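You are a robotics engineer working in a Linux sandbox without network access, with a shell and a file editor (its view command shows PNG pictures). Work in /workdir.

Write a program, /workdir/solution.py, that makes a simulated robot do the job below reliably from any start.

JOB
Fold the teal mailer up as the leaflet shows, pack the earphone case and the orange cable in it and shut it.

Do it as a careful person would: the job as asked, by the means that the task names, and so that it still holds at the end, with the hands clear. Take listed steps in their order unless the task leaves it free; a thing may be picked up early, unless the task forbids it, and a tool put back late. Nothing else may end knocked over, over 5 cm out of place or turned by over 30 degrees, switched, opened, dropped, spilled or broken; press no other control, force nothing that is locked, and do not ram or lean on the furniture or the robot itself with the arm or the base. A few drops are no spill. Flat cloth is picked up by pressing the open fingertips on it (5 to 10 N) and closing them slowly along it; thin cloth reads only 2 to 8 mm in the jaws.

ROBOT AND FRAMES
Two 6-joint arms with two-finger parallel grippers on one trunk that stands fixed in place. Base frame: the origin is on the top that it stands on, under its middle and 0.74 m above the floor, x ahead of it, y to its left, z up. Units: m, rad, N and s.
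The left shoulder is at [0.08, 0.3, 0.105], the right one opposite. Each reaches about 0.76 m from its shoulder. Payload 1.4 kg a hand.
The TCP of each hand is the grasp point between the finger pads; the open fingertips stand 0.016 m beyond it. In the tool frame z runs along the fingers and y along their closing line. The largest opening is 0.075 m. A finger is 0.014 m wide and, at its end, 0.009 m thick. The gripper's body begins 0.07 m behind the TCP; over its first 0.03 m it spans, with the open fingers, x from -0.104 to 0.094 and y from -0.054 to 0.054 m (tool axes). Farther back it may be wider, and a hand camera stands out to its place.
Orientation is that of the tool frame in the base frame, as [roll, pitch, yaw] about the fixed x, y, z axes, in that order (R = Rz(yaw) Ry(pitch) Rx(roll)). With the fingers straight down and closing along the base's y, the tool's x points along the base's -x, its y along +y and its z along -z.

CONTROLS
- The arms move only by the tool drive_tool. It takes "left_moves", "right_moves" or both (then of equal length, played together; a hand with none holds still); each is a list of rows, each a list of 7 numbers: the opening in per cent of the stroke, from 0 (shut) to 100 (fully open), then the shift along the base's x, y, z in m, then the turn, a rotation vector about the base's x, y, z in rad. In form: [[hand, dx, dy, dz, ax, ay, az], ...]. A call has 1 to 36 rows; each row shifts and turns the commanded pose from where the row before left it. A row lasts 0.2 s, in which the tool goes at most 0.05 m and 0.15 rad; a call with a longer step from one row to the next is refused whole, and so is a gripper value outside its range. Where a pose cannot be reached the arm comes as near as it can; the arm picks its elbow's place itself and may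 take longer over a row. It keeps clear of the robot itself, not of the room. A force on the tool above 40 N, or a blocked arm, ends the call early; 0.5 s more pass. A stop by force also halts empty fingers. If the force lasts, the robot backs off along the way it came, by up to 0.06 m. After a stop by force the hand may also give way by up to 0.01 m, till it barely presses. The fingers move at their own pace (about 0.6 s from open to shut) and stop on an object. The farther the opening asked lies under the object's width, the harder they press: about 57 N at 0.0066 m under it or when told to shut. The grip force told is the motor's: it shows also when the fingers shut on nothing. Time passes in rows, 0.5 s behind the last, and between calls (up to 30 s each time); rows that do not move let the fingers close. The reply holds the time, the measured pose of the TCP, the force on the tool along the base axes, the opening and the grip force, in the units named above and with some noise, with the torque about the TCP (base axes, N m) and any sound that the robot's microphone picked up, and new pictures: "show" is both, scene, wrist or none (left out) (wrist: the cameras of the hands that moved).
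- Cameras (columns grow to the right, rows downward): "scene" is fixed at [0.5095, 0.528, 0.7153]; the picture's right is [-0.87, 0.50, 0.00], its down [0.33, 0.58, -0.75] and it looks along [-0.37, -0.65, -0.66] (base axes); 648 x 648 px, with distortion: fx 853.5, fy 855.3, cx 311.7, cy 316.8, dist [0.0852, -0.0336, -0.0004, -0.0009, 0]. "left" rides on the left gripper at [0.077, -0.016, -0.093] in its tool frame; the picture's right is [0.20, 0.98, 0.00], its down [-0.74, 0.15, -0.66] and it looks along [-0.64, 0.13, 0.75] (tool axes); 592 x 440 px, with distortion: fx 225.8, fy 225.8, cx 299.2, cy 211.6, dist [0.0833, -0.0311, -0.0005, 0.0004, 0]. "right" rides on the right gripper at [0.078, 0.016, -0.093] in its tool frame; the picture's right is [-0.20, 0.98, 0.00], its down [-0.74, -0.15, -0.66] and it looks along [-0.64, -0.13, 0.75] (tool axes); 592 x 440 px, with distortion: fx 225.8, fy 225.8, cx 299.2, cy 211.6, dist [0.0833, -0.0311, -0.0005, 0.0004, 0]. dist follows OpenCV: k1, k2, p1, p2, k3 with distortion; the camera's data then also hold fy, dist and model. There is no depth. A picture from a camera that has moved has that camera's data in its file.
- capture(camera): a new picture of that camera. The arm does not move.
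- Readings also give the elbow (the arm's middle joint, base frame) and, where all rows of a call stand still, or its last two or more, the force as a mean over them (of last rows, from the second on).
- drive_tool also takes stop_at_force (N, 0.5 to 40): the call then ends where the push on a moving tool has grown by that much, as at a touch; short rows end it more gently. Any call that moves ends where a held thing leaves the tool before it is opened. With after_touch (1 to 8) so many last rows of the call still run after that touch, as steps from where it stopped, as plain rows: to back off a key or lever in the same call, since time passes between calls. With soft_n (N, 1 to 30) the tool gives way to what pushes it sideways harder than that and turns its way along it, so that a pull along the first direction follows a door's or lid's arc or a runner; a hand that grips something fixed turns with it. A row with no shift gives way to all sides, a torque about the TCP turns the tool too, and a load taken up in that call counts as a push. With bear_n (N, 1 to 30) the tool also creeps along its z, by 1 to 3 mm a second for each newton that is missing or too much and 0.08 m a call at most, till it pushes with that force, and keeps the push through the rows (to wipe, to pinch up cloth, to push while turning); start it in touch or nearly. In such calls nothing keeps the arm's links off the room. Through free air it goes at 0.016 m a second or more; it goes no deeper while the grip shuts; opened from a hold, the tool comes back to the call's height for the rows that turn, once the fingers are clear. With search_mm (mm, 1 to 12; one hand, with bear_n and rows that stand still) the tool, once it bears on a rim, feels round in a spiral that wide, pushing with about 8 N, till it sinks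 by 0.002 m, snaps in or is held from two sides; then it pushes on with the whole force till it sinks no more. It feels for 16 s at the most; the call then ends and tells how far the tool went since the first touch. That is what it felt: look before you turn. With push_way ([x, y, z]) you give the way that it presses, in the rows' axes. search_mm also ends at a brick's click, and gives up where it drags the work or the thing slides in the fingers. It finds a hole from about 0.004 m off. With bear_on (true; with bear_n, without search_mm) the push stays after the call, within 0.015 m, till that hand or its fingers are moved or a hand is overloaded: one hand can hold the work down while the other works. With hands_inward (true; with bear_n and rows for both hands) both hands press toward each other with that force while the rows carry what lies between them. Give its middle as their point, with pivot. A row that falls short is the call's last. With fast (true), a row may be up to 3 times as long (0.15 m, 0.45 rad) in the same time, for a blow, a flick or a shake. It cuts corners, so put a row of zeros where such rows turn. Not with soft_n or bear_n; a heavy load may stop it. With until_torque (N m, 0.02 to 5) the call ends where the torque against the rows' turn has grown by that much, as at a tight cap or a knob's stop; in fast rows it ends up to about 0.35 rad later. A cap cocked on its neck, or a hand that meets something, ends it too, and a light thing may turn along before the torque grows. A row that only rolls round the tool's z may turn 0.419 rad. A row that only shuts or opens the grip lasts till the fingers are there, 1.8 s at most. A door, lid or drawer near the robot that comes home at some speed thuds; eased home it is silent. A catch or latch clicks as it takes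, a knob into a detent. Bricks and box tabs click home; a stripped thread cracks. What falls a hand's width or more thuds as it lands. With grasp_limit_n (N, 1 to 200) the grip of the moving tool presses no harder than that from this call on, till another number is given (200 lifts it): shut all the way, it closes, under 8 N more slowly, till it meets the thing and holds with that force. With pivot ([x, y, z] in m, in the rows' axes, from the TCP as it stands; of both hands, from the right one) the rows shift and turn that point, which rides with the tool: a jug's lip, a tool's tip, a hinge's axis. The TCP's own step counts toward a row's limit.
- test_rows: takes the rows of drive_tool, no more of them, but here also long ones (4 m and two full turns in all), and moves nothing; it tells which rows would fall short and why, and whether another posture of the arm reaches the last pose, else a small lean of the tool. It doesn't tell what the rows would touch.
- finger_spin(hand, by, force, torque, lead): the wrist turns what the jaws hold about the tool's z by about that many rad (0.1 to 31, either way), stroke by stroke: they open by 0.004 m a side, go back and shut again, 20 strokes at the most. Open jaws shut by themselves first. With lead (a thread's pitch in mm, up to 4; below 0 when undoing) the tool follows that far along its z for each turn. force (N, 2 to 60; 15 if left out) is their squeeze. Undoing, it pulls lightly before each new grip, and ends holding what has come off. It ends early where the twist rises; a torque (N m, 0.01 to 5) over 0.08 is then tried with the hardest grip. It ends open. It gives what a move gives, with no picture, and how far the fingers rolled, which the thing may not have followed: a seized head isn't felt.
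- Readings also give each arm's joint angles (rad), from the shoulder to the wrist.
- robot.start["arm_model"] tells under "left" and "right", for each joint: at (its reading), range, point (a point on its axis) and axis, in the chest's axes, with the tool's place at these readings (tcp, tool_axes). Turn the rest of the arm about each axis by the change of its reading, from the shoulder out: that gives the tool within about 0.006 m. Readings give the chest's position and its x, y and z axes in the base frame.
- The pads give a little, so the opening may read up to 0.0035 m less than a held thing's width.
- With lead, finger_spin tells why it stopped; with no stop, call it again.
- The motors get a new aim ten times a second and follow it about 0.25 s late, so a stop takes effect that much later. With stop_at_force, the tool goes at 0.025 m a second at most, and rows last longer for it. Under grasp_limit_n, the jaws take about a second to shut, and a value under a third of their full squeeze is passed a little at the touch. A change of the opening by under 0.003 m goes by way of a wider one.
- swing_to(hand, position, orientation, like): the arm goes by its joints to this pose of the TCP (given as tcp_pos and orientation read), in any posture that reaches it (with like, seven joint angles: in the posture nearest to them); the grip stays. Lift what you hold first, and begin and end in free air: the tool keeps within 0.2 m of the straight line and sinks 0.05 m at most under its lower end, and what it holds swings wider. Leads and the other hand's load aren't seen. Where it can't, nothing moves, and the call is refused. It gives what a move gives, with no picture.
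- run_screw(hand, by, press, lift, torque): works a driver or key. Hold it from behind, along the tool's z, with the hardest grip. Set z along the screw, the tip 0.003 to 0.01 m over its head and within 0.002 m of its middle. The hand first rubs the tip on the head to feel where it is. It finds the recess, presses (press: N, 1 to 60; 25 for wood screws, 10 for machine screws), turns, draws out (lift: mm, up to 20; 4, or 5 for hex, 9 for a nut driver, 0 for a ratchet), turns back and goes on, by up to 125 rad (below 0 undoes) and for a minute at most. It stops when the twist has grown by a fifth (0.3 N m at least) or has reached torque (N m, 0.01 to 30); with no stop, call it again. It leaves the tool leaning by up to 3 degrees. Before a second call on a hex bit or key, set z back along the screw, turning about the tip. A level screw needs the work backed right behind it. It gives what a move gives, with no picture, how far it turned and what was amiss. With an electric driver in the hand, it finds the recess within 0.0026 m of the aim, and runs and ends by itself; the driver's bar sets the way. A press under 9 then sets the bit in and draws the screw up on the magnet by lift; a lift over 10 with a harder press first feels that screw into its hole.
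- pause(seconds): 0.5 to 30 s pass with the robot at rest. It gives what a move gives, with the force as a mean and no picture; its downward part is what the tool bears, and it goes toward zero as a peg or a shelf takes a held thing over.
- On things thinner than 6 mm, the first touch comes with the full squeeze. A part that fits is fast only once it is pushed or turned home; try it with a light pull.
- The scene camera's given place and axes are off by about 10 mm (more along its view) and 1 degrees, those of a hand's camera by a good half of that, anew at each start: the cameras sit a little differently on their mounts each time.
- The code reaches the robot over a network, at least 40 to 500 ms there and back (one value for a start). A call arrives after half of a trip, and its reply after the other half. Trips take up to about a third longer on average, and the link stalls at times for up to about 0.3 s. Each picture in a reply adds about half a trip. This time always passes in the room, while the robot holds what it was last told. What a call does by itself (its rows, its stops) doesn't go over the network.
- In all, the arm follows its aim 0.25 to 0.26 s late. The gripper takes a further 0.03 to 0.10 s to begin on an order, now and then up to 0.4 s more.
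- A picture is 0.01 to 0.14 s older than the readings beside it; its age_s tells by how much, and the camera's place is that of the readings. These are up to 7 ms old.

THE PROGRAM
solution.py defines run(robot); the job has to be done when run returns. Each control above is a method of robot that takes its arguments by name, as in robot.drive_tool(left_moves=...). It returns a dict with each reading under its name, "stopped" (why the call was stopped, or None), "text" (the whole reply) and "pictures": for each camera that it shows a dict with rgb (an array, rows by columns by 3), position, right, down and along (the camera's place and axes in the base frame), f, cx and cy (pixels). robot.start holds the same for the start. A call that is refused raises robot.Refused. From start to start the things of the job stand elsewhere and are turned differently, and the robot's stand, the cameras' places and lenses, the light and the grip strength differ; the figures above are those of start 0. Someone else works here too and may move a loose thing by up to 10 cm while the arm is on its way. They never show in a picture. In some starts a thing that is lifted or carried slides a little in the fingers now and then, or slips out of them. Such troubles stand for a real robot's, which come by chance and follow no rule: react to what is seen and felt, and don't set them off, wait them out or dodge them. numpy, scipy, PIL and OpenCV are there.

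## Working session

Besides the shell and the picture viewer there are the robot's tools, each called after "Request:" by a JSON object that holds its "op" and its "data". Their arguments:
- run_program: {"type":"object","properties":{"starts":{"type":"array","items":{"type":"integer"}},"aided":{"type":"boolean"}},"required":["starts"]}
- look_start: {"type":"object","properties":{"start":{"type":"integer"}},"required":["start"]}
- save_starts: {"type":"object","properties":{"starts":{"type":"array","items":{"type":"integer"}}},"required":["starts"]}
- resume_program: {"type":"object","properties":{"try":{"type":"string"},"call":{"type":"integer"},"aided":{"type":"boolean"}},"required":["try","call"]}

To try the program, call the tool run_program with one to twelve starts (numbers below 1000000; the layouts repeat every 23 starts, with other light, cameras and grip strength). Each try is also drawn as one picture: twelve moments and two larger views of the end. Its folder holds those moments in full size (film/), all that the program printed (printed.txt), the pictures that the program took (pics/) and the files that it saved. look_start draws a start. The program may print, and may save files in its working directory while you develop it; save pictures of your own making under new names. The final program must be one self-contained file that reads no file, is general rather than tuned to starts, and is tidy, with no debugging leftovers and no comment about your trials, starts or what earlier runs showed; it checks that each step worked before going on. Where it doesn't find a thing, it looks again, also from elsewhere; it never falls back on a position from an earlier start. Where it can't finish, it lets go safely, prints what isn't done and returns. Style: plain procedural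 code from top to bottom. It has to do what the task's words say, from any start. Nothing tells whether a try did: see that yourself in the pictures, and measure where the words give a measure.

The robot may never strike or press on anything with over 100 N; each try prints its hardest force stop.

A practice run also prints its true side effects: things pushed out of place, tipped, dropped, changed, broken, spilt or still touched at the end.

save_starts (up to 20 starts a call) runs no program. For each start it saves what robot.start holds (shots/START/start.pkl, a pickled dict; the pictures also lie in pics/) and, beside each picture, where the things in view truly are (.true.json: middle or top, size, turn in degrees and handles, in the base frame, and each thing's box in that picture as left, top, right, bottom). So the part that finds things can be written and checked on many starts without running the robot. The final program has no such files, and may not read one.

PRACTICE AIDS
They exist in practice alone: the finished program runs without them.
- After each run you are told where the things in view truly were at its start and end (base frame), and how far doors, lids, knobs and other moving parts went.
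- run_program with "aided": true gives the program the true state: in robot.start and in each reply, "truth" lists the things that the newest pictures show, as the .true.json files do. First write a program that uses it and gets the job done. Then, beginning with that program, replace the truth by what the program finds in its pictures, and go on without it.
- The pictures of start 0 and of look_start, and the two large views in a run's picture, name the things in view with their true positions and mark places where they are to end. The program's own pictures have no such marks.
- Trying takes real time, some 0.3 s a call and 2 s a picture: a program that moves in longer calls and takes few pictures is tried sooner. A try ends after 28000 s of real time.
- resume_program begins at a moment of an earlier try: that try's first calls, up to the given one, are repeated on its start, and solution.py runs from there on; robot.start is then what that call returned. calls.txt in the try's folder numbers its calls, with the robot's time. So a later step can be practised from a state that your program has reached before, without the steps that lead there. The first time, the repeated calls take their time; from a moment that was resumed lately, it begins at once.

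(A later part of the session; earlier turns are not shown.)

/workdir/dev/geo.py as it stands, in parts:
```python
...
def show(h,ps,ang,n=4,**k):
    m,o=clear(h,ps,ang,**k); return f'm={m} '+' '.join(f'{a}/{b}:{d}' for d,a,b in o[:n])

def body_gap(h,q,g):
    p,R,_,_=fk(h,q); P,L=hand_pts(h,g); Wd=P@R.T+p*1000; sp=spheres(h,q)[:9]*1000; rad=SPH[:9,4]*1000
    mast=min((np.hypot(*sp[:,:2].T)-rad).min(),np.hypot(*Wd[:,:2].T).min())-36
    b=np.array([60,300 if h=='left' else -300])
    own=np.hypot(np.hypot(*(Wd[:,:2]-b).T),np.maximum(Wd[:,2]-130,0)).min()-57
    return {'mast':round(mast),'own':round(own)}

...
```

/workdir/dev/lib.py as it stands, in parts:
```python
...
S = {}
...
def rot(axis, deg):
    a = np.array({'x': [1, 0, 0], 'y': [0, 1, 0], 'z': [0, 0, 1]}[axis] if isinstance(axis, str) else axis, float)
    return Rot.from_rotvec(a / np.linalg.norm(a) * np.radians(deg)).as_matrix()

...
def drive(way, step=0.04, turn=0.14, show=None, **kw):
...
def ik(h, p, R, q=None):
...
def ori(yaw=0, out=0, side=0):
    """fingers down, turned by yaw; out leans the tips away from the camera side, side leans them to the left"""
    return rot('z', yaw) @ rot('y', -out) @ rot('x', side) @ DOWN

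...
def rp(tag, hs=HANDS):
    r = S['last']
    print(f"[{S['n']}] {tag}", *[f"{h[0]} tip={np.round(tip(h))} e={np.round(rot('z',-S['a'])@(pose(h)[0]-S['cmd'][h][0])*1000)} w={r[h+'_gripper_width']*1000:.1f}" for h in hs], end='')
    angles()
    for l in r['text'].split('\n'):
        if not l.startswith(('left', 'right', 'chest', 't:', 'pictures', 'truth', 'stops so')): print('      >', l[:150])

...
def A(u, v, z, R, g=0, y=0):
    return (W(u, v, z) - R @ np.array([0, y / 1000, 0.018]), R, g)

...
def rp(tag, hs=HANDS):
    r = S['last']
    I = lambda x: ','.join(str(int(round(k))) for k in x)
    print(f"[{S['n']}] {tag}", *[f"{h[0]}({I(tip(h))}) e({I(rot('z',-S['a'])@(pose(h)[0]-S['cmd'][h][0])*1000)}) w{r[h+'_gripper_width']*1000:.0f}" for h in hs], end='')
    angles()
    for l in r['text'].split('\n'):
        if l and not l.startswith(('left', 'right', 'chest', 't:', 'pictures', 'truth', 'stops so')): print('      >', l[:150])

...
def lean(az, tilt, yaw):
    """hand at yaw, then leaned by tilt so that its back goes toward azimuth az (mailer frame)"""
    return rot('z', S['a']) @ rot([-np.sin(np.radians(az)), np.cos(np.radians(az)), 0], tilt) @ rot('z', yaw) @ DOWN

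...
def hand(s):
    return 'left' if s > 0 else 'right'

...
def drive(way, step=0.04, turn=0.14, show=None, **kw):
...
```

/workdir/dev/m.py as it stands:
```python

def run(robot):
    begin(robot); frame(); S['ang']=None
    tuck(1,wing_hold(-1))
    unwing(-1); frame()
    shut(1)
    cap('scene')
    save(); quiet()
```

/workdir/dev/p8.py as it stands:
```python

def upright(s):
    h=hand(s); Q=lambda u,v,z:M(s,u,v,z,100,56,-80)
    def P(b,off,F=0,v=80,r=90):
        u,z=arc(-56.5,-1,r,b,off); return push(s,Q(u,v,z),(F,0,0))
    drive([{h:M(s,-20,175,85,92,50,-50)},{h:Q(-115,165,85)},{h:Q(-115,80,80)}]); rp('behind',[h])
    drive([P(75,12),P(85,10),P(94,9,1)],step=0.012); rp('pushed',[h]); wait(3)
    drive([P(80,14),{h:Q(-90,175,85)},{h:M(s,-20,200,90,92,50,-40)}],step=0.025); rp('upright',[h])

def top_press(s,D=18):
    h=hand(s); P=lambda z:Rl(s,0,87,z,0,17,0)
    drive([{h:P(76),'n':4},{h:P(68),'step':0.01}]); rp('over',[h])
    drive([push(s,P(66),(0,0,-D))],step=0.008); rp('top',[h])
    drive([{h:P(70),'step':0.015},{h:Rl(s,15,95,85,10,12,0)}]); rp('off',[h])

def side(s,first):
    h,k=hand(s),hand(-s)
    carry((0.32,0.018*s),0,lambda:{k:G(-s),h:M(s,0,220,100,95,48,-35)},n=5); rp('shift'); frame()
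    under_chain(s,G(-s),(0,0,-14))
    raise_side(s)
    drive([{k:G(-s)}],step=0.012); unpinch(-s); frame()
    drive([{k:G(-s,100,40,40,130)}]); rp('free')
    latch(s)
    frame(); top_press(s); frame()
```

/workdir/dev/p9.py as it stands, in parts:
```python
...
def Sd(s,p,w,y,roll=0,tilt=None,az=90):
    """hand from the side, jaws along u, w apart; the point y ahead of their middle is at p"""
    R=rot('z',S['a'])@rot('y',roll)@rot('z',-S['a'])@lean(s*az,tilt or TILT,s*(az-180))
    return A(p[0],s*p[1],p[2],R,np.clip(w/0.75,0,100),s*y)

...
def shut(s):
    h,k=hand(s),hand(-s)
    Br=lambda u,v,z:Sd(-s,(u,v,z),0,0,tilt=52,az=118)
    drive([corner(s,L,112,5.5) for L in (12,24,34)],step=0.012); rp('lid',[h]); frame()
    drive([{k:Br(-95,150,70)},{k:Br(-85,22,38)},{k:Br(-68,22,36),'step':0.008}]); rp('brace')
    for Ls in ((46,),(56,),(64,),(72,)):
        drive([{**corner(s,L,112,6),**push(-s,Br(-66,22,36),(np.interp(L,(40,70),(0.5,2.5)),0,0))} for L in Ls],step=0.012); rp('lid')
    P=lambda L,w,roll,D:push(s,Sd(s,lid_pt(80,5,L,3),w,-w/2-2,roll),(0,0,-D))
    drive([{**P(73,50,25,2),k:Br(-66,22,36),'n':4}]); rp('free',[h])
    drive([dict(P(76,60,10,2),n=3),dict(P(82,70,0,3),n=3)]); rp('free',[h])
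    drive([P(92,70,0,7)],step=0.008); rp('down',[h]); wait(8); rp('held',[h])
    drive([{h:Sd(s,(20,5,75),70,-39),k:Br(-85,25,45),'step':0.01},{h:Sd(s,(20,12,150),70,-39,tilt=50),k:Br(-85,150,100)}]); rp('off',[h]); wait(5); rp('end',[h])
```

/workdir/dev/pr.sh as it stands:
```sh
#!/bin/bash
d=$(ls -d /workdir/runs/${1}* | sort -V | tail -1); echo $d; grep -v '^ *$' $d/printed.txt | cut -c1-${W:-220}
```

```bash
cd /workdir; python3 - <<'E'
s=open('dev/p9.py').read()
s=s.replace("drive([{k:Br(-95,150,70)},{k:Br(-85,22,38)},{k:Br(-68,22,36),'step':0.008}]); rp('brace')","drive([{k:Sd(-s,(-80,140,70),0,0,tilt=55,az=100)},{k:Br(-88,22,38)},{k:Br(-74,22,36),'step':0.008}]); rp('brace')")
s=s.replace("Br(-66,22,36)","Br(-72,22,36)")
open('dev/p9.py','w').write(s)
E
R=067:133 dev/mk.sh dev/p6.py dev/p7.py dev/p8.py dev/p9.py dev/m.py; cat dev/dry.py; python3 dev/dry.py 16 | tail -40
```

```text
"""kinematic dry run of solution.py: python3 dev/dry.py START"""
import sys,json,os,pickle,numpy as np,importlib.util,io,contextlib
from scipy.spatial.transform import Rotation as Rot
sys.path.insert(0,'/workdir/dev')
spec=importlib.util.spec_from_file_location('sol','/workdir/solution.py'); sol=importlib.util.module_from_spec(spec); spec.loader.exec_module(sol)
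s=sys.argv[1]
import geo
class Fake:
    Refused=ValueError
    def __init__(o):
        o.start=pickle.load(open(f'/workdir/shots/{s}/start.pkl','rb'))
        o.start['truth']=json.load(open(f'/workdir/shots/{s}/pics/000_scene.true.json'))['things']
        o.r={k:v for k,v in o.start.items() if k!='truth'}; o.p=None; o.n=0
    def init(o):
        if o.p is None:
            o.p={h:[np.array(x) for x in sol.S['cmd'][h]] for h in sol.HANDS}; o.q={h:sol.ik(h,*o.p[h])[0] for h in sol.HANDS}; o.g=dict(sol.S['grip'])
    def out(o):
        o.init()
        for h in sol.HANDS:
            o.r[h+'_tcp_pos']=list(o.p[h][0]); o.r[h+'_orientation']=list(Rot.from_matrix(o.p[h][1]).as_euler('xyz')); q=o.q[h]; o.r[h+'_joint angles']=[q[0],q[1],0,*q[2:]]; o.r[h+'_gripper_width']=o.g[h]*0.00075
        return dict(o.r,text='')
    def drive_tool(o,left_moves=None,right_moves=None,**kw):
        o.init(); M={'left':left_moves,'right':right_moves}; worst={}; col=(9,''); near={}
        for i in range(len(left_moves or right_moves)):
            for h in M:
                if M[h]:
                    r=M[h][i]; o.g[h]=r[0]; o.p[h]=[o.p[h][0]+r[1:4],Rot.from_rotvec(r[4:]).as_matrix()@o.p[h][1]]
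                    q,m=sol.ik(h,*o.p[h],o.q[h])
                    if m>-9: o.q[h]=q
                    for nm,d in geo.body_gap(h,o.q[h],o.g[h]).items():
                        if d<8 and d<near.get((h[0],nm,''),(99,))[0]: near[h[0],nm,'']=(d,i)
                    if sol.S.get('ang') is not None:
                        geo.S.update(c=sol.S['c'],a=sol.S['a'])
                        for d,a,l in geo.clear(h,(*o.p[h],o.g[h]),sol.S['ang'],q0=o.q[h],parts=True)[1]:
                            if d<(4 if l!='fing' else -0.5) and d<near.get((h[0],a,l),(99,))[0]: near[h[0],a,l]=(d,i)
                    if m<worst.get(h,(0.04,))[0]: worst[h]=(m,i,np.round(q,2))
            if True:
                c=geo.pair_gap(o.q,o.g)
                if c[0]<col[0]: col=(*c,i)
        for h,w in worst.items(): print('DRY call',sol.S['n'],h,'margin %.2f row %d'%w[:2],w[2],file=sys.stderr)
        if near: print('DRY call',sol.S['n'],'near',' '.join('%s:%s/%s=%d@%d'%(*k,*v) for k,v in near.items()),file=sys.stderr)
        if col[0]<0.004: print('DRY call',sol.S['n'],'gap %.3f %s row %d'%col,file=sys.stderr)
        return o.out()
    def pause(o,**k): return o.out()
    def capture(o,camera): return {'stopped':None,'text':'','pictures':o.start['pictures']}
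    def test_rows(o,**k): return {'text':'every row is in reach'}
os.chdir('/tmp'); sol.DRY=True
with contextlib.redirect_stdout(io.StringIO()): sol.run(Fake())
print('dry ok')
dry ok
```

Request:
{"op": "resume_program", "data": {"try": "067_start16", "call": 133, "aided": true}}

```text
start 16: the program ran to its end; ended at 427 s after 21 calls; force stops 0; side effects: none; picture: runs/069_start16/film.png
truly, at the start (base frame, m): teal mailer middle [0.182, -0.076, 0.002], turned 77.0 degrees; earphone case middle [0.148, 0.215, 0.01], turned 98.0 degrees; teal mailer inside top [0.179, -0.075, 0.003], turned 77.0 degrees; orange cable middle [0.228, -0.438, 0.009], turned 178.0 degrees; yellow cloth middle [0.181, -0.615, 0.006]; teal mailer right inner wall middle [0.226, 0.113, 0.002], turned to 0.0 degrees (shut 90.0, open 0.0); blue towel middle [-0.093, -0.617, 0.01]; teal mailer right wall top middle [0.218, 0.08, 0.002], turned to 0.0 degrees (shut 90.0, open 0.0); teal mailer left inner wall middle [0.139, -0.265, 0.002], turned to 0.0 degrees (shut 90.0, open 0.0); teal mailer right front ear middle [0.292, 0.017, 0.002], turned to -0.0 degrees (shut 90.0, open 0.0); teal mailer right outer wall middle [0.21, 0.046, 0.002], turned to -0.0 degrees (shut 90.0, open 0.0); teal mailer left wall top middle [0.147, -0.232, 0.002], turned to 0.0 degrees (shut 90.0, open 0.0); teal mailer left front ear middle [0.241, -0.207, 0.002], turned to -0.0 degrees (shut 90.0, open 0.0); teal mailer left outer wall middle [0.155, -0.198, 0.002], turned to -0.0 degrees (shut 90.0, open 0.0); teal mailer right back ear middle [0.123, 0.056, 0.002], turned to 0.0 degrees (shut 90.0, open 0.0); teal mailer left back ear middle [0.072, -0.169, 0.002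], turned to 0.0 degrees (shut 90.0, open 0.0)
truly, at the end (base frame, m): teal mailer middle [0.328, 0.015, 0.002], turned 97.0 degrees; earphone case middle [0.148, 0.215, 0.01], turned 98.0 degrees; orange cable middle [0.228, -0.438, 0.009], turned 178.0 degrees; teal mailer lid middle [0.323, 0.014, 0.062], turned to 95.2 degrees (shut 90.0, open 0.0); teal mailer right wall top middle [0.317, 0.104, 0.065], turned to 87.4 degrees (shut 90.0, open 0.0); teal mailer tuck flap middle [0.379, 0.021, 0.032], turned to 83.8 degrees (shut 90.0, open 0.0); teal mailer front wall middle [0.387, 0.022, 0.033], turned to 83.9 degrees (shut 90.0, open 0.0); teal mailer left back ear middle [0.307, -0.079, 0.033], turned to 89.5 degrees (shut 90.0, open 0.0); teal mailer left wall top middle [0.34, -0.075, 0.065], turned to 87.0 degrees (shut 90.0, open 0.0); teal mailer right lid wing middle [0.313, 0.09, 0.039], turned to 103.1 degrees (shut 90.0, open 0.0); teal mailer right inner wall middle [0.317, 0.1, 0.034], turned to 92.0 degrees (shut 90.0, open 0.0); teal mailer left outer wall middle [0.34, -0.078, 0.033], turned to 89.5 degrees (shut 90.0, open 0.0); teal mailer right outer wall middle [0.316, 0.108, 0.033], turned to 89.5 degrees (shut 90.0, open 0.0); teal mailer left lid wing middle [0.333, -0.062, 0.04], turned to 103.0 degrees (shut 90.0, open 0.0); teal mailer left inner wall middle [0.339, -0.071, 0.034], turned to 92.4 degrees (shut 90.0, open 0.0); teal mailer back wall middle [0.271, 0.007, 0.033], turned to 87.2 degrees (shut 90.0, open 0.0)
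truly, parts that move: teal mailer right inner wall turns from 90 (shut) to 0 (open) degrees: 0 at the start, 0 to 92 on the way, 92 at the end; teal mailer right wall top turns from 90 (shut) to 0 (open) degrees: 0 at the start, 0 to 87.5 on the way, 87.4 at the end; teal mailer left inner wall turns from 90 (shut) to 0 (open) degrees: 0 at the start, 0 to 92.4 on the way, 92.4 at the end; teal mailer right front ear turns from 90 (shut) to 0 (open) degrees: -0 at the start, -0 to -0 on the way, -0 at the end; teal mailer right outer wall turns from 90 (shut) to 0 (open) degrees: -0 at the start, -0 to 89.5 on the way, 89.5 at the end; teal mailer left wall top turns from 90 (shut) to 0 (open) degrees: 0 at the start, 0 to 87.1 on the way, 87 at the end; teal mailer left front ear turns from 90 (shut) to 0 (open) degrees: -0 at the start, -0 to -0 on the way, -0 at the end; teal mailer left outer wall turns from 90 (shut) to 0 (open) degrees: -0 at the start, -0 to 89.5 on the way, 89.5 at the end
```

```bash
cd /workdir; dev/pr.sh | sed -E 's/ (C|E[FB]|I|O)[lr]=[0-9]+//g'; cat dev/sheet.py
```

```text
/workdir/runs/069_start16
[134] ready l(-136,4,201) e(-1,-1,-1) w75   [316, 3, 3] 92.0 1 B=85 F=89 Wl=103 Wr=172
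[135] tuck l(-91,3,198) e(-22,-7,4) w74 r(-60,-58,98) e(15,-1,5) w5   [315, 2, 2] 94.0 0 B=85 F=89 L=3 T=30 Wl=103 Wr=172
[136] tuck l(-64,2,174) e(-4,-15,26) w75 r(-58,-58,98) e(8,-1,4) w5   [316, 0, 2] 93.0 0 B=85 F=89 L=3 T=65 Wl=103 Wr=172
[137] tuck l(-59,5,143) e(16,-16,36) w66 r(-56,-59,98) e(-6,-1,0) w5   [318, 2, 2] 95.0 0 B=85 T=107 Wl=103 Wr=172
[138] V l(-54,5,147) e(10,-19,40) w41 r(-56,-58,98) e(2,0,1) w5   [319, 4, 3] 96.0 1 B=85 T=111 Wl=103 Wr=172
STOPPED stopped in row 4 (left hand): the held thing left the tool; the commanded pose is now the measured one
[140] let go l(-49,7,143) e(15,-18,37) w40 r(-39,-158,137) e(-2,2,-2) w55   [320, 8, 2] 97.0 0 B=85 L=5 T=115 Wl=103 Wr=104
[141] lid l(-2,6,125) e(22,-14,24) w42   [320, 8, 2] 97.0 0 B=87 F=89 L=35 T=115 Wl=103 Wr=104
[142] brace l(-2,5,125) e(22,-14,24) w42 r(-79,-22,34) e(-5,0,-2) w0   [319, 8, 2] 97.0 0 B=87 F=89 L=35 T=115 Wl=103 Wr=104
[143] lid l(3,5,111) e(20,-12,19) w42 r(-71,-21,37) e(-4,1,-2) w0   [311, 7, 2] 96.0 0 B=87 F=89 L=50 T=115 Wl=103 Wr=104
[144] lid l(11,5,100) e(19,-10,14) w42 r(-71,-22,37) e(-7,0,-4) w0   [310, 8, 2] 96.0 0 B=87 F=89 L=61 T=115 Wl=103 Wr=104
[145] lid l(15,6,88) e(18,-7,9) w42 r(-71,-21,37) e(-10,0,-6) w0   [310, 8, 2] 96.0 0 B=87 F=89 L=71 T=115 Wl=103 Wr=104
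STOPPED stopped in row 1 (left hand): the held thing left the tool; the commanded pose is now the measured one
[147] lid l(18,6,80) e(16,-5,9) w41 r(-70,-22,37) e(-12,0,-8) w0   [308, 8, 2] 98.0 0 B=87 F=88 L=77 T=114 Wl=103 Wr=103
[148] free l(29,8,78) e(-10,-1,4) w50   [318, 12, 2] 98.0 0 B=87 F=85 L=78 T=103 Wl=103 Wr=103
[149] free l(46,10,72) e(-4,-3,7) w70   [328, 15, 2] 97.0 0 B=87 F=84 L=87 T=90 Wl=103 Wr=103
[150] down l(52,9,63) e(9,-16,31) w70   [328, 15, 2] 97.0 0 B=87 F=84 L=95 T=84 Wl=103 Wr=103
[151] held l(52,9,63) e(9,-16,31) w70   [328, 15, 2] 97.0 0 B=87 F=84 L=95 T=84 Wl=103 Wr=103
[152] off l(54,16,143) e(-5,4,-6) w70   [328, 15, 2] 97.0 0 B=87 F=84 L=95 T=84 Wl=103 Wr=103
[153] end l(53,16,143) e(-6,3,-6) w70   [328, 15, 2] 97.0 0 B=87 F=84 L=95 T=84 Wl=103 Wr=103
#!/usr/bin/env python3
"""sheet.py [run] pattern... -> /tmp/a.png ; env S=scale C=cols CROP=l,t,r,b"""
import sys,glob,os
from PIL import Image,ImageDraw
runs=sorted(glob.glob('/workdir/runs/*'),key=lambda p:int(os.path.basename(p).split('_')[0]))
a=sys.argv[1:]
run=runs[-1]
if a and a[0].startswith('@'): run=[r for r in runs if os.path.basename(r).startswith(a[0][1:])][-1]; a=a[1:]
fs=[]
for p in a: fs+=sorted(glob.glob(f'{run}/pics/{p}.png')) or sorted(glob.glob(f'{run}/{p}.png'))
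s=float(os.environ.get('S',1)); c=int(os.environ.get('C',3))
ims=[Image.open(f).convert('RGB') for f in fs]
if 'CROP' in os.environ: ims=[i.crop(tuple(map(int,os.environ['CROP'].split(',')))) if ('scene' in f or 'film' in f or 'ALL' in os.environ) else i for i,f in zip(ims,fs)]
ims=[i.resize((int(i.width*s),int(i.height*s)),Image.LANCZOS) for i in ims]
if 'FLIP' in os.environ: ims=[i.rotate(180) if ('left' in f or 'right' in f) else i for i,f in zip(ims,fs)]
w=max(i.width for i in ims);h=max(i.height for i in ims); c=min(c,len(ims))
W=Image.new('RGB',(w*c,h*((len(ims)+c-1)//c)))
for k,(i,f) in enumerate(zip(ims,fs)):
    ImageDraw.Draw(i).text((3,3),os.path.basename(f)[:-4],fill=(255,255,0)); W.paste(i,(k%c*w,k//c*h))
W.save('/tmp/a.png'); print(run,len(fs),W.size)
```

View /workdir/runs/069_start16/film.png

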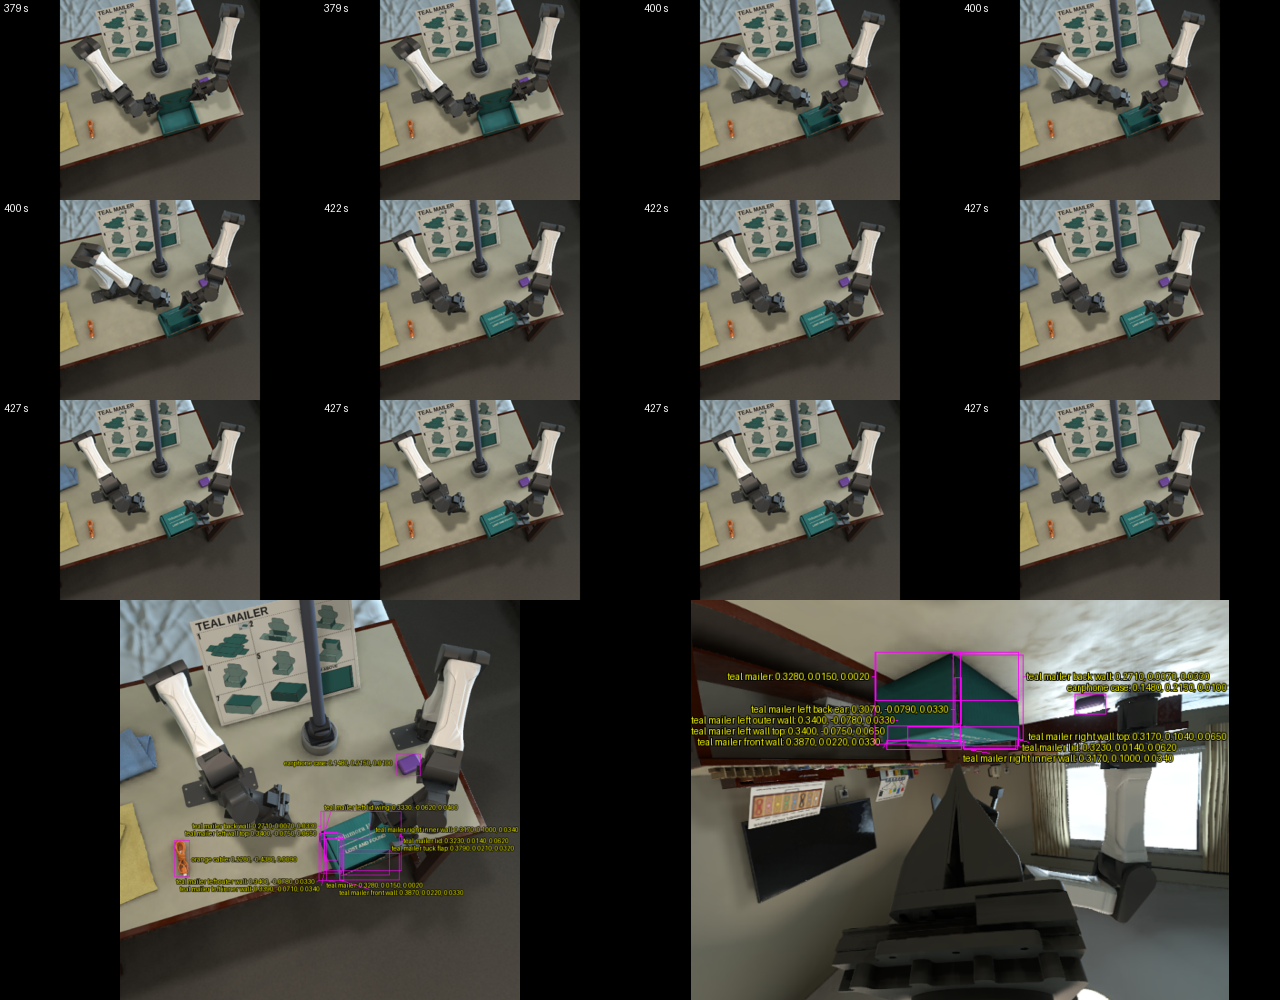

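```bash
cd /workdir; cat dev/geo.py; tail -12 runs/063_start16/solution.py | cut -c1-200; tail -22 runs/062_start16/solution.py | cut -c1-200; tail -22 runs/061_start16/solution.py | cut -c1-200;  cat > /tmp/lay.py <<'E'
import json
for s in range(23):
    T=json.load(open(f'/workdir/shots/{s}/pics/000_scene.true.json'))['things']
    d={t['name']:t for t in T}
    for c in ('left','right'):
        for t in json.load(open(f'/workdir/shots/{s}/pics/000_{c}.true.json'))['things']: d.setdefault(t['name'],t)
    o=[]
    for n in ('teal mailer','earphone case','orange cable','yellow cloth','blue towel'):
        t=d.get(n)
        o.append('%s %4d %4d %4s'%(n.split()[-1][:4],t['centre'][0]*1000,t['centre'][1]*1000,t.get('yaw')) if t else n.split()[-1][:4]+' -')
    print(s,' | '.join(o), [n for n in d if not n.startswith('teal') and n not in ('earphone case','orange cable','yellow cloth','blue towel')])
E
python3 /tmp/lay.py
```

```text
"""offline clearance tools"""
import sys; sys.path.insert(0,'/workdir/dev')
from lib import *
import lib
load_arms(ARMS0); S['c']=np.array([0.356,0,0]); S['a']=0; S['n']=0
import functools
@functools.lru_cache(None)
def _hand_pts(h,g):
    w=g*0.375; P=[];L=[]
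    for s in (1,-1):
        for d in np.r_[0:87:5]:
            t=min(9+0.29*d,16.5)
            for x in np.linspace(-7-0.78*d,7,2+d//8):
                for y in (0,t): P.append((x,s*(w+y),17-d)); L.append('tip' if d<15 else 'fing')
    for z in (-70,-77,-85,-100):
        for x in np.linspace(-104,10,20):
            for y in (np.linspace(-54,54,19) if z==-70 or x in(-104,10) else (-54,54)): P.append((x,y,z)); L.append('body')
    sy=-16 if h=='left' else 16
    for x in np.linspace(64,96,6):
        for y in np.linspace(-18,18,7):
            for z in np.linspace(-86,-118,6): P.append((x,sy+y,z+(x-64)*0.2)); L.append('cam')
    for f in np.linspace(0,1,10): P.append((10+55*f,sy*f,-125+10*f));L.append('cam')
    return np.array(P,float),np.array(L)
def hand_pts(h,g): return _hand_pts(h,int(round(g/4)*4))
def poly_dist(Q,poly):
    poly=np.array(poly,float); a=poly; b=np.roll(poly,-1,0); e=b-a
    d=Q[:,None,:2]-a; t=np.clip((d*e).sum(-1)/(e*e).sum(-1),0,1); dd=np.linalg.norm(d-t[...,None]*e,axis=-1).min(1)
    y=Q[:,1:2]; cr=((a[:,1]>y)!=(b[:,1]>y))&(Q[:,0:1]<a[:,0]+(y-a[:,1])*e[:,0]/np.where(e[:,1]==0,1e-9,e[:,1]))
    dd[cr.sum(1)%2==1]=0
    return np.hypot(dd,Q[:,2]-1.5)-1.5
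def clear(h,ps,ang,edge=0.385,skip=(),q0=None,parts=False):
    p,R,g=ps; q,m=ik(h,p,R,q0)
    P,L=hand_pts(h,g); Wd=P@R.T+p*1000; rad=np.zeros(len(P))
    if m>-9:
        sp=spheres(h,q)[:9]*1000; Wd=np.r_[Wd,sp]; rad=np.r_[rad,SPH[:9,4]*1000]; L=np.r_[L,['arm']*9]
    M=(Wd-S['c']*1000)@rot('z',S['a']); out=[]
    k=L!='tip'
    for n,(Rr,t) in fold(ang).items():
        if n in skip: continue
        d=poly_dist((M-t)@Rr,PANELS[n][3])-rad; d[~k]=999; i=d.argmin(); out.append((round(d[i]),n,str(L[i])))
        if parts and L[i]=='fing': d[L=='fing']=999; i=d.argmin(); out.append((round(d[i]),n,str(L[i])))
    dt=np.hypot(np.maximum(Wd[:,0]-edge*1000,0),np.maximum(Wd[:,2],0))+np.minimum(Wd[:,2],0)*(Wd[:,0]<edge*1000)-rad; dt[~k]=999; i=dt.argmin(); out.append((round(dt[i]),'table',str(L[i])))
    out.sort()
    return round(float(m),2),out
def show(h,ps,ang,n=4,**k):
    m,o=clear(h,ps,ang,**k); return f'm={m} '+' '.join(f'{a}/{b}:{d}' for d,a,b in o[:n])

def body_gap(h,q,g):
    p,R,_,_=fk(h,q); P,L=hand_pts(h,g); Wd=P@R.T+p*1000; sp=spheres(h,q)[:9]*1000; rad=SPH[:9,4]*1000
    mast=min((np.hypot(*sp[:,:2].T)-rad).min(),np.hypot(*Wd[:,:2].T).min())-36
    b=np.array([60,300 if h=='left' else -300])
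    own=np.hypot(np.hypot(*(Wd[:,:2]-b).T),np.maximum(Wd[:,2]-130,0)).min()-57
    return {'mast':round(mast),'own':round(own)}

def pair_gap(q,g):
    P={}; sp={}
    for h in HANDS:
        p,R,_,_=fk(h,q[h]); P[h]=hand_pts(h,g[h])[0][::2]@R.T+p*1000; sp[h]=spheres(h,q[h])[:9]*1000
    rad=SPH[:9,4]*1000
    from scipy.spatial import cKDTree
    out=[(cKDTree(P['left']).query(P['right'])[0].min()-4,'hands')]
    for a,b in (HANDS,HANDS[::-1]):
        d=np.linalg.norm(P[a][:,None]-sp[b],axis=-1)-rad; out.append((d.min()-3,a[0]+'hand-'+b[0]+str(d.min(0).argmin())))
    g0=self_gap(q); out.append((g0[0]*1000,g0[1]))
    d,n=min(out); return d/1000,n
    grip_lid(-1); frame()
    wing(1)
    ungrip_lid(-1)
    wing(-1)
    unwing(1); frame()
    tuck(1)
    unwing(-1); frame()
    shut(1)
    cap('scene')
    save(); quiet()

RESUME = 'gASVOhsAAAAAAAB9lCiMA2NtZJR9lCiMBGxlZnSUjBZudW1weS5fY29yZS5tdWx0aWFycmF5lIwMX3JlY29uc3RydWN0lJOUjAVudW1weZSMB25kYXJyYXmUk5RLAIWUQwFilIeUUpQoSwFLA4WUaAeMBWR0eXBllJOUjAJmOJSJiIeUUpQoSwOMATyUTk

def side(s,first):
    h,k=hand(s),hand(-s)
    carry((0.32,0.018*s),0,lambda:{k:G(-s),h:M(s,0,220,100,95,48,-35)},n=5); rp('shift'); frame()
    under_chain(s,G(-s),(0,0,-14))
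    raise_side(s)
    drive([{k:G(-s)}],step=0.012); unpinch(-s); frame()
    drive([{k:G(-s,100,40,40,130)}]); rp('free')
    latch(s)
    frame(); top_press(s); frame()

def run(robot):
    begin(robot); frame(); S['ang']=dict(B=78,F=88,EFl=100,EFr=94,EBl=82,EBr=101)
    upright(1); S['ang']=None
    side(1,True)
    drive([{'left':M(1,40,110,90,86,30,-40,100),'right':M(-1,-10,220,100,100,45,-30)},{'left':G(1,90,100,57,70)}])
    pinch_front(1)
    side(-1,False)
    cap('scene')
    save(); quiet()

RESUME = 'gASVQhsAAAAAAAB9lCiMA2NtZJR9lCiMBGxlZnSUjBZudW1weS5fY29yZS5tdWx0aWFycmF5lIwMX3JlY29uc3RydWN0lJOUjAVudW1weZSMB25kYXJyYXmUk5RLAIWUQwFilIeUUpQoSwFLA4WUaAeMBWR0eXBllJOUjAJmOJSJiIeUUpQoSwOMATyUTk
    drive([{k:G(-s)}],step=0.012); unpinch(-s); frame()
    if first: press_ears(-s); frame()
    else: drive([{k:G(-s,100,40,40,130)}]); rp('free')
    latch(s)
    if first: drive([{k:E(-s,-14,60),'step':0.015},{k:E(-s,10,95,110)}]); rp('off')
    frame(); top_press(s); frame()

def run(robot):
    begin(robot); frame(); S['ang']=None
    drive([{'left':G(1,95,100,57,90),'right':M(-1,-20,200,100,90,45,-40)}])
    pinch_front(1); back_ear(-1); front_ear(-1)
    unpinch(1); drive([{'left':G(1,95,0,40,170),'right':M(-1,30,130,95,86,42,-90)},{'left':M(1,0,200,100,90,45,-50),'right':G(-1,95,100,57,90)}]); frame()
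    pinch_front(-1); back_ear(1); front_ear(1)
    drive([{'left':M(1,15,160,90,90,42,-80)}])
    side(1,True)
    drive([{'left':M(1,40,110,90,86,30,-40,100),'right':M(-1,-10,220,100,100,45,-30)},{'left':G(1,90,100,57,70)}])
    pinch_front(1)
    side(-1,False)
    cap('scene')
    save(); quiet()

RESUME = 'gASVBxsAAAAAAAB9lCiMA2NtZJR9lCiMBGxlZnSUjBZudW1weS5fY29yZS5tdWx0aWFycmF5lIwMX3JlY29uc3RydWN0lJOUjAVudW1weZSMB25kYXJyYXmUk5RLAIWUQwFilIeUUpQoSwFLA4WUaAeMBWR0eXBllJOUjAJmOJSJiIeUUpQoSwOMATyUTk
0 mail  174  -49 110.0 | case  202  185 103.0 | cabl  159 -437 -174.0 | clot  181 -615 None | towe - []
1 mail  215   88 58.0 | case  202  360 111.0 | cabl - | clot  181 -465 None | towe - []
2 mail  172  -20 127.0 | case  153  230 104.0 | cabl  181 -431 -164.0 | clot  181 -615 None | towe  -93 -617 None []
3 mail  227  -77 86.0 | case  152  198 94.0 | cabl  210 -423 -168.0 | clot  181 -615 None | towe  -93 -617 None []
4 mail  212  -90 70.0 | case  141  194 129.0 | cabl  242 -416 -162.0 | clot  181 -615 None | towe  -93 -617 None []
5 mail  240  -95 106.0 | case  168  185 120.0 | cabl  144 -433 154.0 | clot  181 -615 None | towe  -93 -617 None []
6 mail  208 -114 101.0 | case  165  182 92.0 | cabl  152 -439 156.0 | clot - | towe - []
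7 mail  171 -112 116.0 | case  153  225 95.0 | cabl  188 -385 154.0 | clot  181 -565 None | towe  -93 -567 None []
8 mail  185 -133 81.0 | case  196  221 85.0 | cabl  142 -425 -155.0 | clot  181 -615 None | towe  -93 -617 None []
9 mail  250 -163 95.0 | case  128  187 129.0 | cabl  155 -442 168.0 | clot  181 -615 None | towe - []
10 mail  232  -33 95.0 | case  114  174 78.0 | cabl  206 -419 -145.0 | clot  181 -615 None | towe  -93 -617 None []
11 mail  231 -186 55.0 | case  147  177 77.0 | cabl  149 -448 -159.0 | clot - | towe - []
12 mail  220  -61 79.0 | case  196  227 74.0 | cabl  254 -411 -178.0 | clot  181 -615 None | towe  -93 -617 None []
13 mail  227 -117 98.0 | case  140  186 88.0 | cabl  196 -425 -176.0 | clot  181 -615 None | towe  -93 -617 None []
14 mail  239 -132 124.0 | case  205  201 113.0 | cabl  211 -439 -172.0 | clot  181 -615 None | towe  -93 -617 None []
15 mail  247   70 121.0 | case  208  341 81.0 | cabl  255 -263 170.0 | clot  181 -465 None | towe - []
16 mail  182  -76 77.0 | case  148  215 98.0 | cabl  228 -438 178.0 | clot  181 -615 None | towe  -93 -617 None []
17 mail  151 -102 113.0 | case  151  207 90.0 | cabl  187 -385 162.0 | clot  131 -615 None | towe -143 -617 None []
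18 mail  192 -151 69.0 | case - | cabl  213 -431 -179.0 | clot  181 -615 None | towe  -93 -617 None []
19 mail  257 -153 69.0 | case  131  174 73.0 | cabl  136 -447 -179.0 | clot - | towe - []
20 mail  191  -44 64.0 | case  157  198 109.0 | cabl  184 -409 170.0 | clot  181 -615 None | towe  -93 -617 None []
21 mail  245 -119 109.0 | case  174  173 111.0 | cabl  136 -423 153.0 | clot  181 -615 None | towe  -93 -617 None []
22 mail  205  -60 91.0 | case  115  187 81.0 | cabl  161 -430 148.0 | clot  181 -615 None | towe  -93 -617 None []
```

```bash
cd /workdir; cat > /tmp/pk.py <<'E'
import sys,json; sys.path.insert(0,'/workdir/dev')
from geo import *
for s in range(23):
    T=json.load(open(f'/workdir/shots/{s}/pics/000_scene.true.json'))['things']
    d={t['name']:t for t in T}
    o=[]
    for n,h in (('earphone case','left'),('orange cable','right')):
        t=d.get(n)
        if not t: o.append('-'); continue
        r=[]
        for k in (0,180):
            yaw=(t['yaw']+k+180)%360-180
            ms=[]
            for z in (0.013,0.12):
                q,m=ik(h,np.array([*t['centre'][:2],z]),ori(yaw)); ms.append(m)
            q,m=ik(h,np.array([*t['centre'][:2],0.013]),ori(yaw))
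            r.append('yaw%4d m%5.2f/%5.2f %s'%(yaw,*ms,list(body_gap(h,q,100).values())))
        o.append(' ; '.join(r))
    print(s,' | '.join(o))
print([t for t in T if 'case' in t['name'] or 'cable' in t['name']])
S['c']=np.array([0.31,0,0]); S['a']=0
ang=dict(B=87,F=89,Ol=90,Or=90,Cl=90,Cr=90,Il=90,Ir=90,EFl=90,EFr=90,EBl=90,EBr=90)
for s,u,v,w in ((1,8,30,52),(-1,-27,14,36)):
  for yaw in (-90,90):
    for tilt in (0,15,25):
      for pitch in (0,10,20):
        R=rot('y',pitch)@lean(s*90,tilt,s*yaw)
        P=A(u,s*v,5,R,w/0.75)
        print(s,yaw,tilt,pitch,show(hand(s),P,ang,3),'|',show(hand(s),A(u+70*np.tan(np.radians(pitch)),s*v,75,R,w/0.75),ang,2))
E
python3 /tmp/pk.py
```

```text
0 yaw 103 m-0.24/-0.24 [187, 14] ; yaw -77 m 0.68/ 0.22 [151, 35] | yaw-174 m 0.22/ 0.13 [231, 36] ; yaw   6 m 0.59/ 0.19 [258, 56]
1 yaw 111 m 0.49/ 0.14 [220, 43] ; yaw -69 m 0.48/ 0.14 [197, 43] | -
2 yaw 104 m-0.08/-0.08 [185, -38] ; yaw -76 m 0.46/ 0.13 [135, -18] | yaw-164 m 0.27/ 0.15 [240, 48] ; yaw  16 m 0.62/ 0.20 [258, 68]
3 yaw  94 m-0.16/-0.16 [151, -26] ; yaw -86 m 0.53/ 0.17 [103, -5] | yaw-168 m 0.02/ 0.02 [239, 42] ; yaw  12 m 0.68/ 0.22 [271, 63]
4 yaw 129 m-1.04/-1.04 [149, -28] ; yaw -51 m 0.54/ 0.17 [132, -20] | yaw-162 m-0.02/-0.02 [254, 60] ; yaw  18 m 0.68/ 0.24 [280, 82]
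5 yaw 120 m-0.77/-0.77 [160, -7] ; yaw -60 m 0.61/ 0.20 [140, 1] | yaw 154 m-0.34/-0.34 [193, -16] ; yaw -26 m 0.60/ 0.20 [268, 5]
6 yaw  92 m-0.17/-0.17 [151, -7] ; yaw -88 m 0.59/ 0.19 [102, 15] | yaw 156 m-0.33/-0.33 [204, -6] ; yaw -24 m 0.63/ 0.21 [276, 14]
7 yaw  95 m 0.06/-0.01 [169, -25] ; yaw -85 m 0.46/ 0.13 [123, -5] | yaw 154 m-0.90/-0.90 [167, -9] ; yaw -26 m 0.60/ 0.20 [248, -1]
8 yaw  85 m 0.33/ 0.11 [188, 31] ; yaw -95 m 0.55/ 0.18 [145, 48] | yaw-155 m 0.45/ 0.12 [232, 37] ; yaw  25 m 0.49/ 0.15 [222, 38]
9 yaw 129 m-0.87/-0.87 [135, -30] ; yaw -51 m 0.53/ 0.17 [118, -19] | yaw 168 m-0.09/-0.09 [220, 11] ; yaw -12 m 0.63/ 0.21 [273, 32]
10 yaw  78 m-0.22/-0.22 [86, -31] ; yaw-102 m 0.53/ 0.17 [56, -9] | yaw-145 m 0.45/ 0.18 [253, 70] ; yaw  35 m 0.63/ 0.21 [249, 77]
11 yaw  77 m 0.02/ 0.02 [113, 1] ; yaw-103 m 0.55/ 0.18 [77, 22] | yaw-159 m 0.52/ 0.16 [257, 59] ; yaw  21 m 0.56/ 0.18 [251, 61]
12 yaw  74 m 0.46/ 0.13 [179, 40] ; yaw-106 m 0.51/ 0.16 [147, 42] | yaw-178 m-0.40/-0.40 [244, 50] ; yaw   2 m 0.68/ 0.24 [293, 69]
13 yaw  88 m-0.19/-0.19 [126, -26] ; yaw -92 m 0.53/ 0.17 [82, -5] | yaw-176 m-0.06/-0.06 [228, 26] ; yaw   4 m 0.67/ 0.22 [269, 48]
14 yaw 113 m-0.34/-0.34 [193, 3] ; yaw -67 m 0.66/ 0.21 [161, 23] | yaw-172 m-0.01/-0.01 [253, 51] ; yaw   8 m 0.68/ 0.23 [286, 72]
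15 yaw  81 m 0.53/ 0.17 [226, 44] ; yaw -99 m 0.35/ 0.10 [188, 29] | yaw 170 m-0.62/-0.62 [188, 26] ; yaw -10 m 0.68/ 0.23 [217, 56]
16 yaw  98 m-0.12/-0.12 [163, -36] ; yaw -82 m 0.48/ 0.14 [115, -16] | yaw 178 m-0.28/-0.28 [252, 47] ; yaw  -2 m 0.68/ 0.24 [301, 67]
17 yaw  90 m-0.01/-0.01 [150, -20] ; yaw -90 m 0.50/ 0.15 [105, 0] | yaw 162 m-0.70/-0.70 [168, -14] ; yaw -18 m 0.59/ 0.20 [245, -5]
18 - | yaw-179 m-0.18/-0.18 [240, 35] ; yaw   1 m 0.68/ 0.23 [285, 57]
19 yaw  73 m-0.00/-0.00 [95, -6] ; yaw-107 m 0.54/ 0.17 [67, 14] | yaw-179 m 0.29/ 0.13 [237, 37] ; yaw   1 m 0.57/ 0.19 [260, 57]
20 yaw 109 m-0.47/-0.47 [167, -33] ; yaw -71 m 0.55/ 0.18 [126, -17] | yaw 170 m-0.36/-0.36 [192, -8] ; yaw -10 m 0.62/ 0.20 [258, 12]
21 yaw 111 m-0.60/-0.60 [156, -1] ; yaw -69 m 0.65/ 0.21 [131, 12] | yaw 153 m-0.33/-0.33 [178, -28] ; yaw -27 m 0.56/ 0.18 [254, -8]
22 yaw  81 m-0.20/-0.20 [99, -39] ; yaw -99 m 0.49/ 0.15 [67, -18] | yaw 148 m-0.61/-0.61 [190, -6] ; yaw -32 m 0.63/ 0.21 [275, 6]
[{'name': 'earphone case', 'centre': [0.115, 0.187, 0.01], 'size': [0.062, 0.046, 0.02], 'yaw': 81.0, 'tilt': 0, 'foot_top_z': [0.0, 0.02], 'box': [466, 484, 516, 539]}, {'name': 'orange cable', 'centre': [0.161, -0.43, 0.009], 'size': [0.102, 0.029, 0.019], 'yaw': 148.0, 'tilt': 0, 'foot_top_z': [0.0, 0.019], 'box': [209, 221, 268, 237]}]
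1 -90 0 0 m=0.46 F/fing:6 L/body:14 Wr/body:16 | m=0.2 L/body:17 T/body:18
1 -90 0 10 m=0.28 F/fing:-1 base/fing:11 table/fing:14 | m=-0.02 F/fing:19 L/fing:44
1 -90 0 20 m=0.07 F/fing:-1 base/fing:4 table/fing:7 | m=-0.39 F/fing:17 T/arm:37
1 -90 15 0 m=0.73 F/fing:6 L/body:13 base/fing:16 | m=0.47 L/body:17 T/body:18
1 -90 15 10 m=0.54 F/fing:-1 base/fing:9 table/fing:12 | m=0.26 F/fing:17 L/fing:44
1 -90 15 20 m=0.34 F/fing:-1 base/fing:2 table/fing:5 | m=-0.01 F/fing:15 Cl/fing:47
1 -90 25 0 m=0.91 F/fing:5 L/body:13 T/arm:13 | m=0.64 L/body:17 Wl/body:17
1 -90 25 10 m=0.71 F/fing:-1 base/fing:7 table/fing:10 | m=0.43 F/fing:15 L/fing:43
1 -90 25 20 m=0.51 F/fing:-1 base/fing:0 table/fing:3 | m=0.18 F/fing:12 Cl/fing:44
1 90 0 0 m=-0.23 Cl/fing:2 Il/fing:2 F/fing:6 | m=-0.23 L/body:17 Wl/body:17
1 90 0 10 m=-0.17 F/fing:-1 Cl/fing:0 Il/fing:0 | m=-0.15 F/fing:19 Cl/fing:41
1 90 0 20 m=-0.1 F/fing:-1 Ol/fing:0 EFl/fing:1 | m=-0.12 F/fing:17 Cl/fing:40
1 90 15 0 m=-0.14 EBl/fing:-1 EFl/fing:-1 Il/fing:-1 | m=-0.14 Wl/body:16 L/body:17
1 90 15 10 m=-0.09 Cl/fing:-1 EBl/fing:-1 EFl/fing:-1 | m=-0.07 F/fing:14 Cl/fing:32
1 90 15 20 m=-0.04 EFl/fing:-1 F/fing:-1 Il/fing:-1 | m=-0.01 F/fing:12 Cl/fing:30
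1 90 25 0 m=-0.09 EBl/fing:-1 EFl/fing:-1 Il/fing:-1 | m=-0.09 Wl/body:15 L/body:17
1 90 25 10 m=-0.06 Cl/fing:-1 EBl/fing:-1 EFl/fing:-1 | m=-0.04 F/fing:10 Cl/fing:24
1 90 25 20 m=-0.02 table/fing:-2 EFl/fing:-1 F/fing:-1 | m=0.02 F/fing:8 Cl/fing:22
-1 -90 0 0 m=0.48 T/arm:-10 B/fing:-1 L/body:-1 | m=0.22 L/fing:-1 Wl/body:0
-1 -90 0 10 m=0.32 L/body:-1 Wl/body:-1 B/fing:1 | m=0.03 L/body:11 T/body:12
-1 -90 0 20 m=0.14 Cl/body:3 Il/body:4 Ol/body:4 | m=-0.23 F/fing:27 L/fing:35
-1 -90 15 0 m=0.77 T/arm:-10 B/fing:-1 L/fing:-1 | m=0.5 L/fing:-1 T/body:0
-1 -90 15 10 m=0.6 L/body:-1 B/fing:0 base/fing:10 | m=0.32 L/body:10 T/body:12
-1 -90 15 20 m=0.42 F/body:4 base/fing:4 B/fing:5 | m=0.1 F/fing:27 L/fing:34
-1 -90 25 0 m=0.96 T/arm:-17 B/fing:-1 L/body:-1 | m=0.68 L/fing:-1 T/body:-1
-1 -90 25 10 m=0.79 B/fing:-1 L/body:-1 Wr/body:8 | m=0.5 L/body:9 T/body:12
-1 -90 25 20 m=0.61 base/fing:2 B/fing:4 F/body:4 | m=0.29 F/fing:26 L/fing:33
-1 90 0 0 m=-0.34 T/arm:-8 B/fing:-1 L/body:-1 | m=-0.34 L/fing:-1 Wr/body:0
-1 90 0 10 m=-0.26 L/body:-1 Wr/body:-1 B/fing:1 | m=-0.24 L/body:11 T/body:12
-1 90 0 20 m=-0.18 Cr/body:3 Or/body:3 Ir/body:4 | m=-0.14 F/fing:27 L/fing:35
-1 90 15 0 m=-0.25 T/arm:-13 B/fing:-1 Ir/fing:-1 | m=-0.25 L/fing:-1 Wr/body:-1
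-1 90 15 10 m=-0.2 B/fing:-1 Cr/fing:-1 Ir/fing:-1 | m=-0.18 Wr/body:5 L/body:8
-1 90 15 20 m=-0.14 Cr/fing:-1 EFr/fing:-1 Ir/fing:-1 | m=-0.1 F/fing:25 Wr/body:30
-1 90 25 0 m=-0.21 Wr/arm:-2 B/fing:-1 Cr/fing:-1 | m=-0.21 L/fing:-1 Wr/body:-1
-1 90 25 10 m=-0.17 B/fing:-1 Cr/body:-1 Ir/fing:-1 | m=-0.15 Wr/body:1 L/body:6
-1 90 25 20 m=-0.13 Cr/body:-1 EFr/fing:-1 Ir/body:-1 | m=-0.08 Wr/body:23 Cr/fing:24
```

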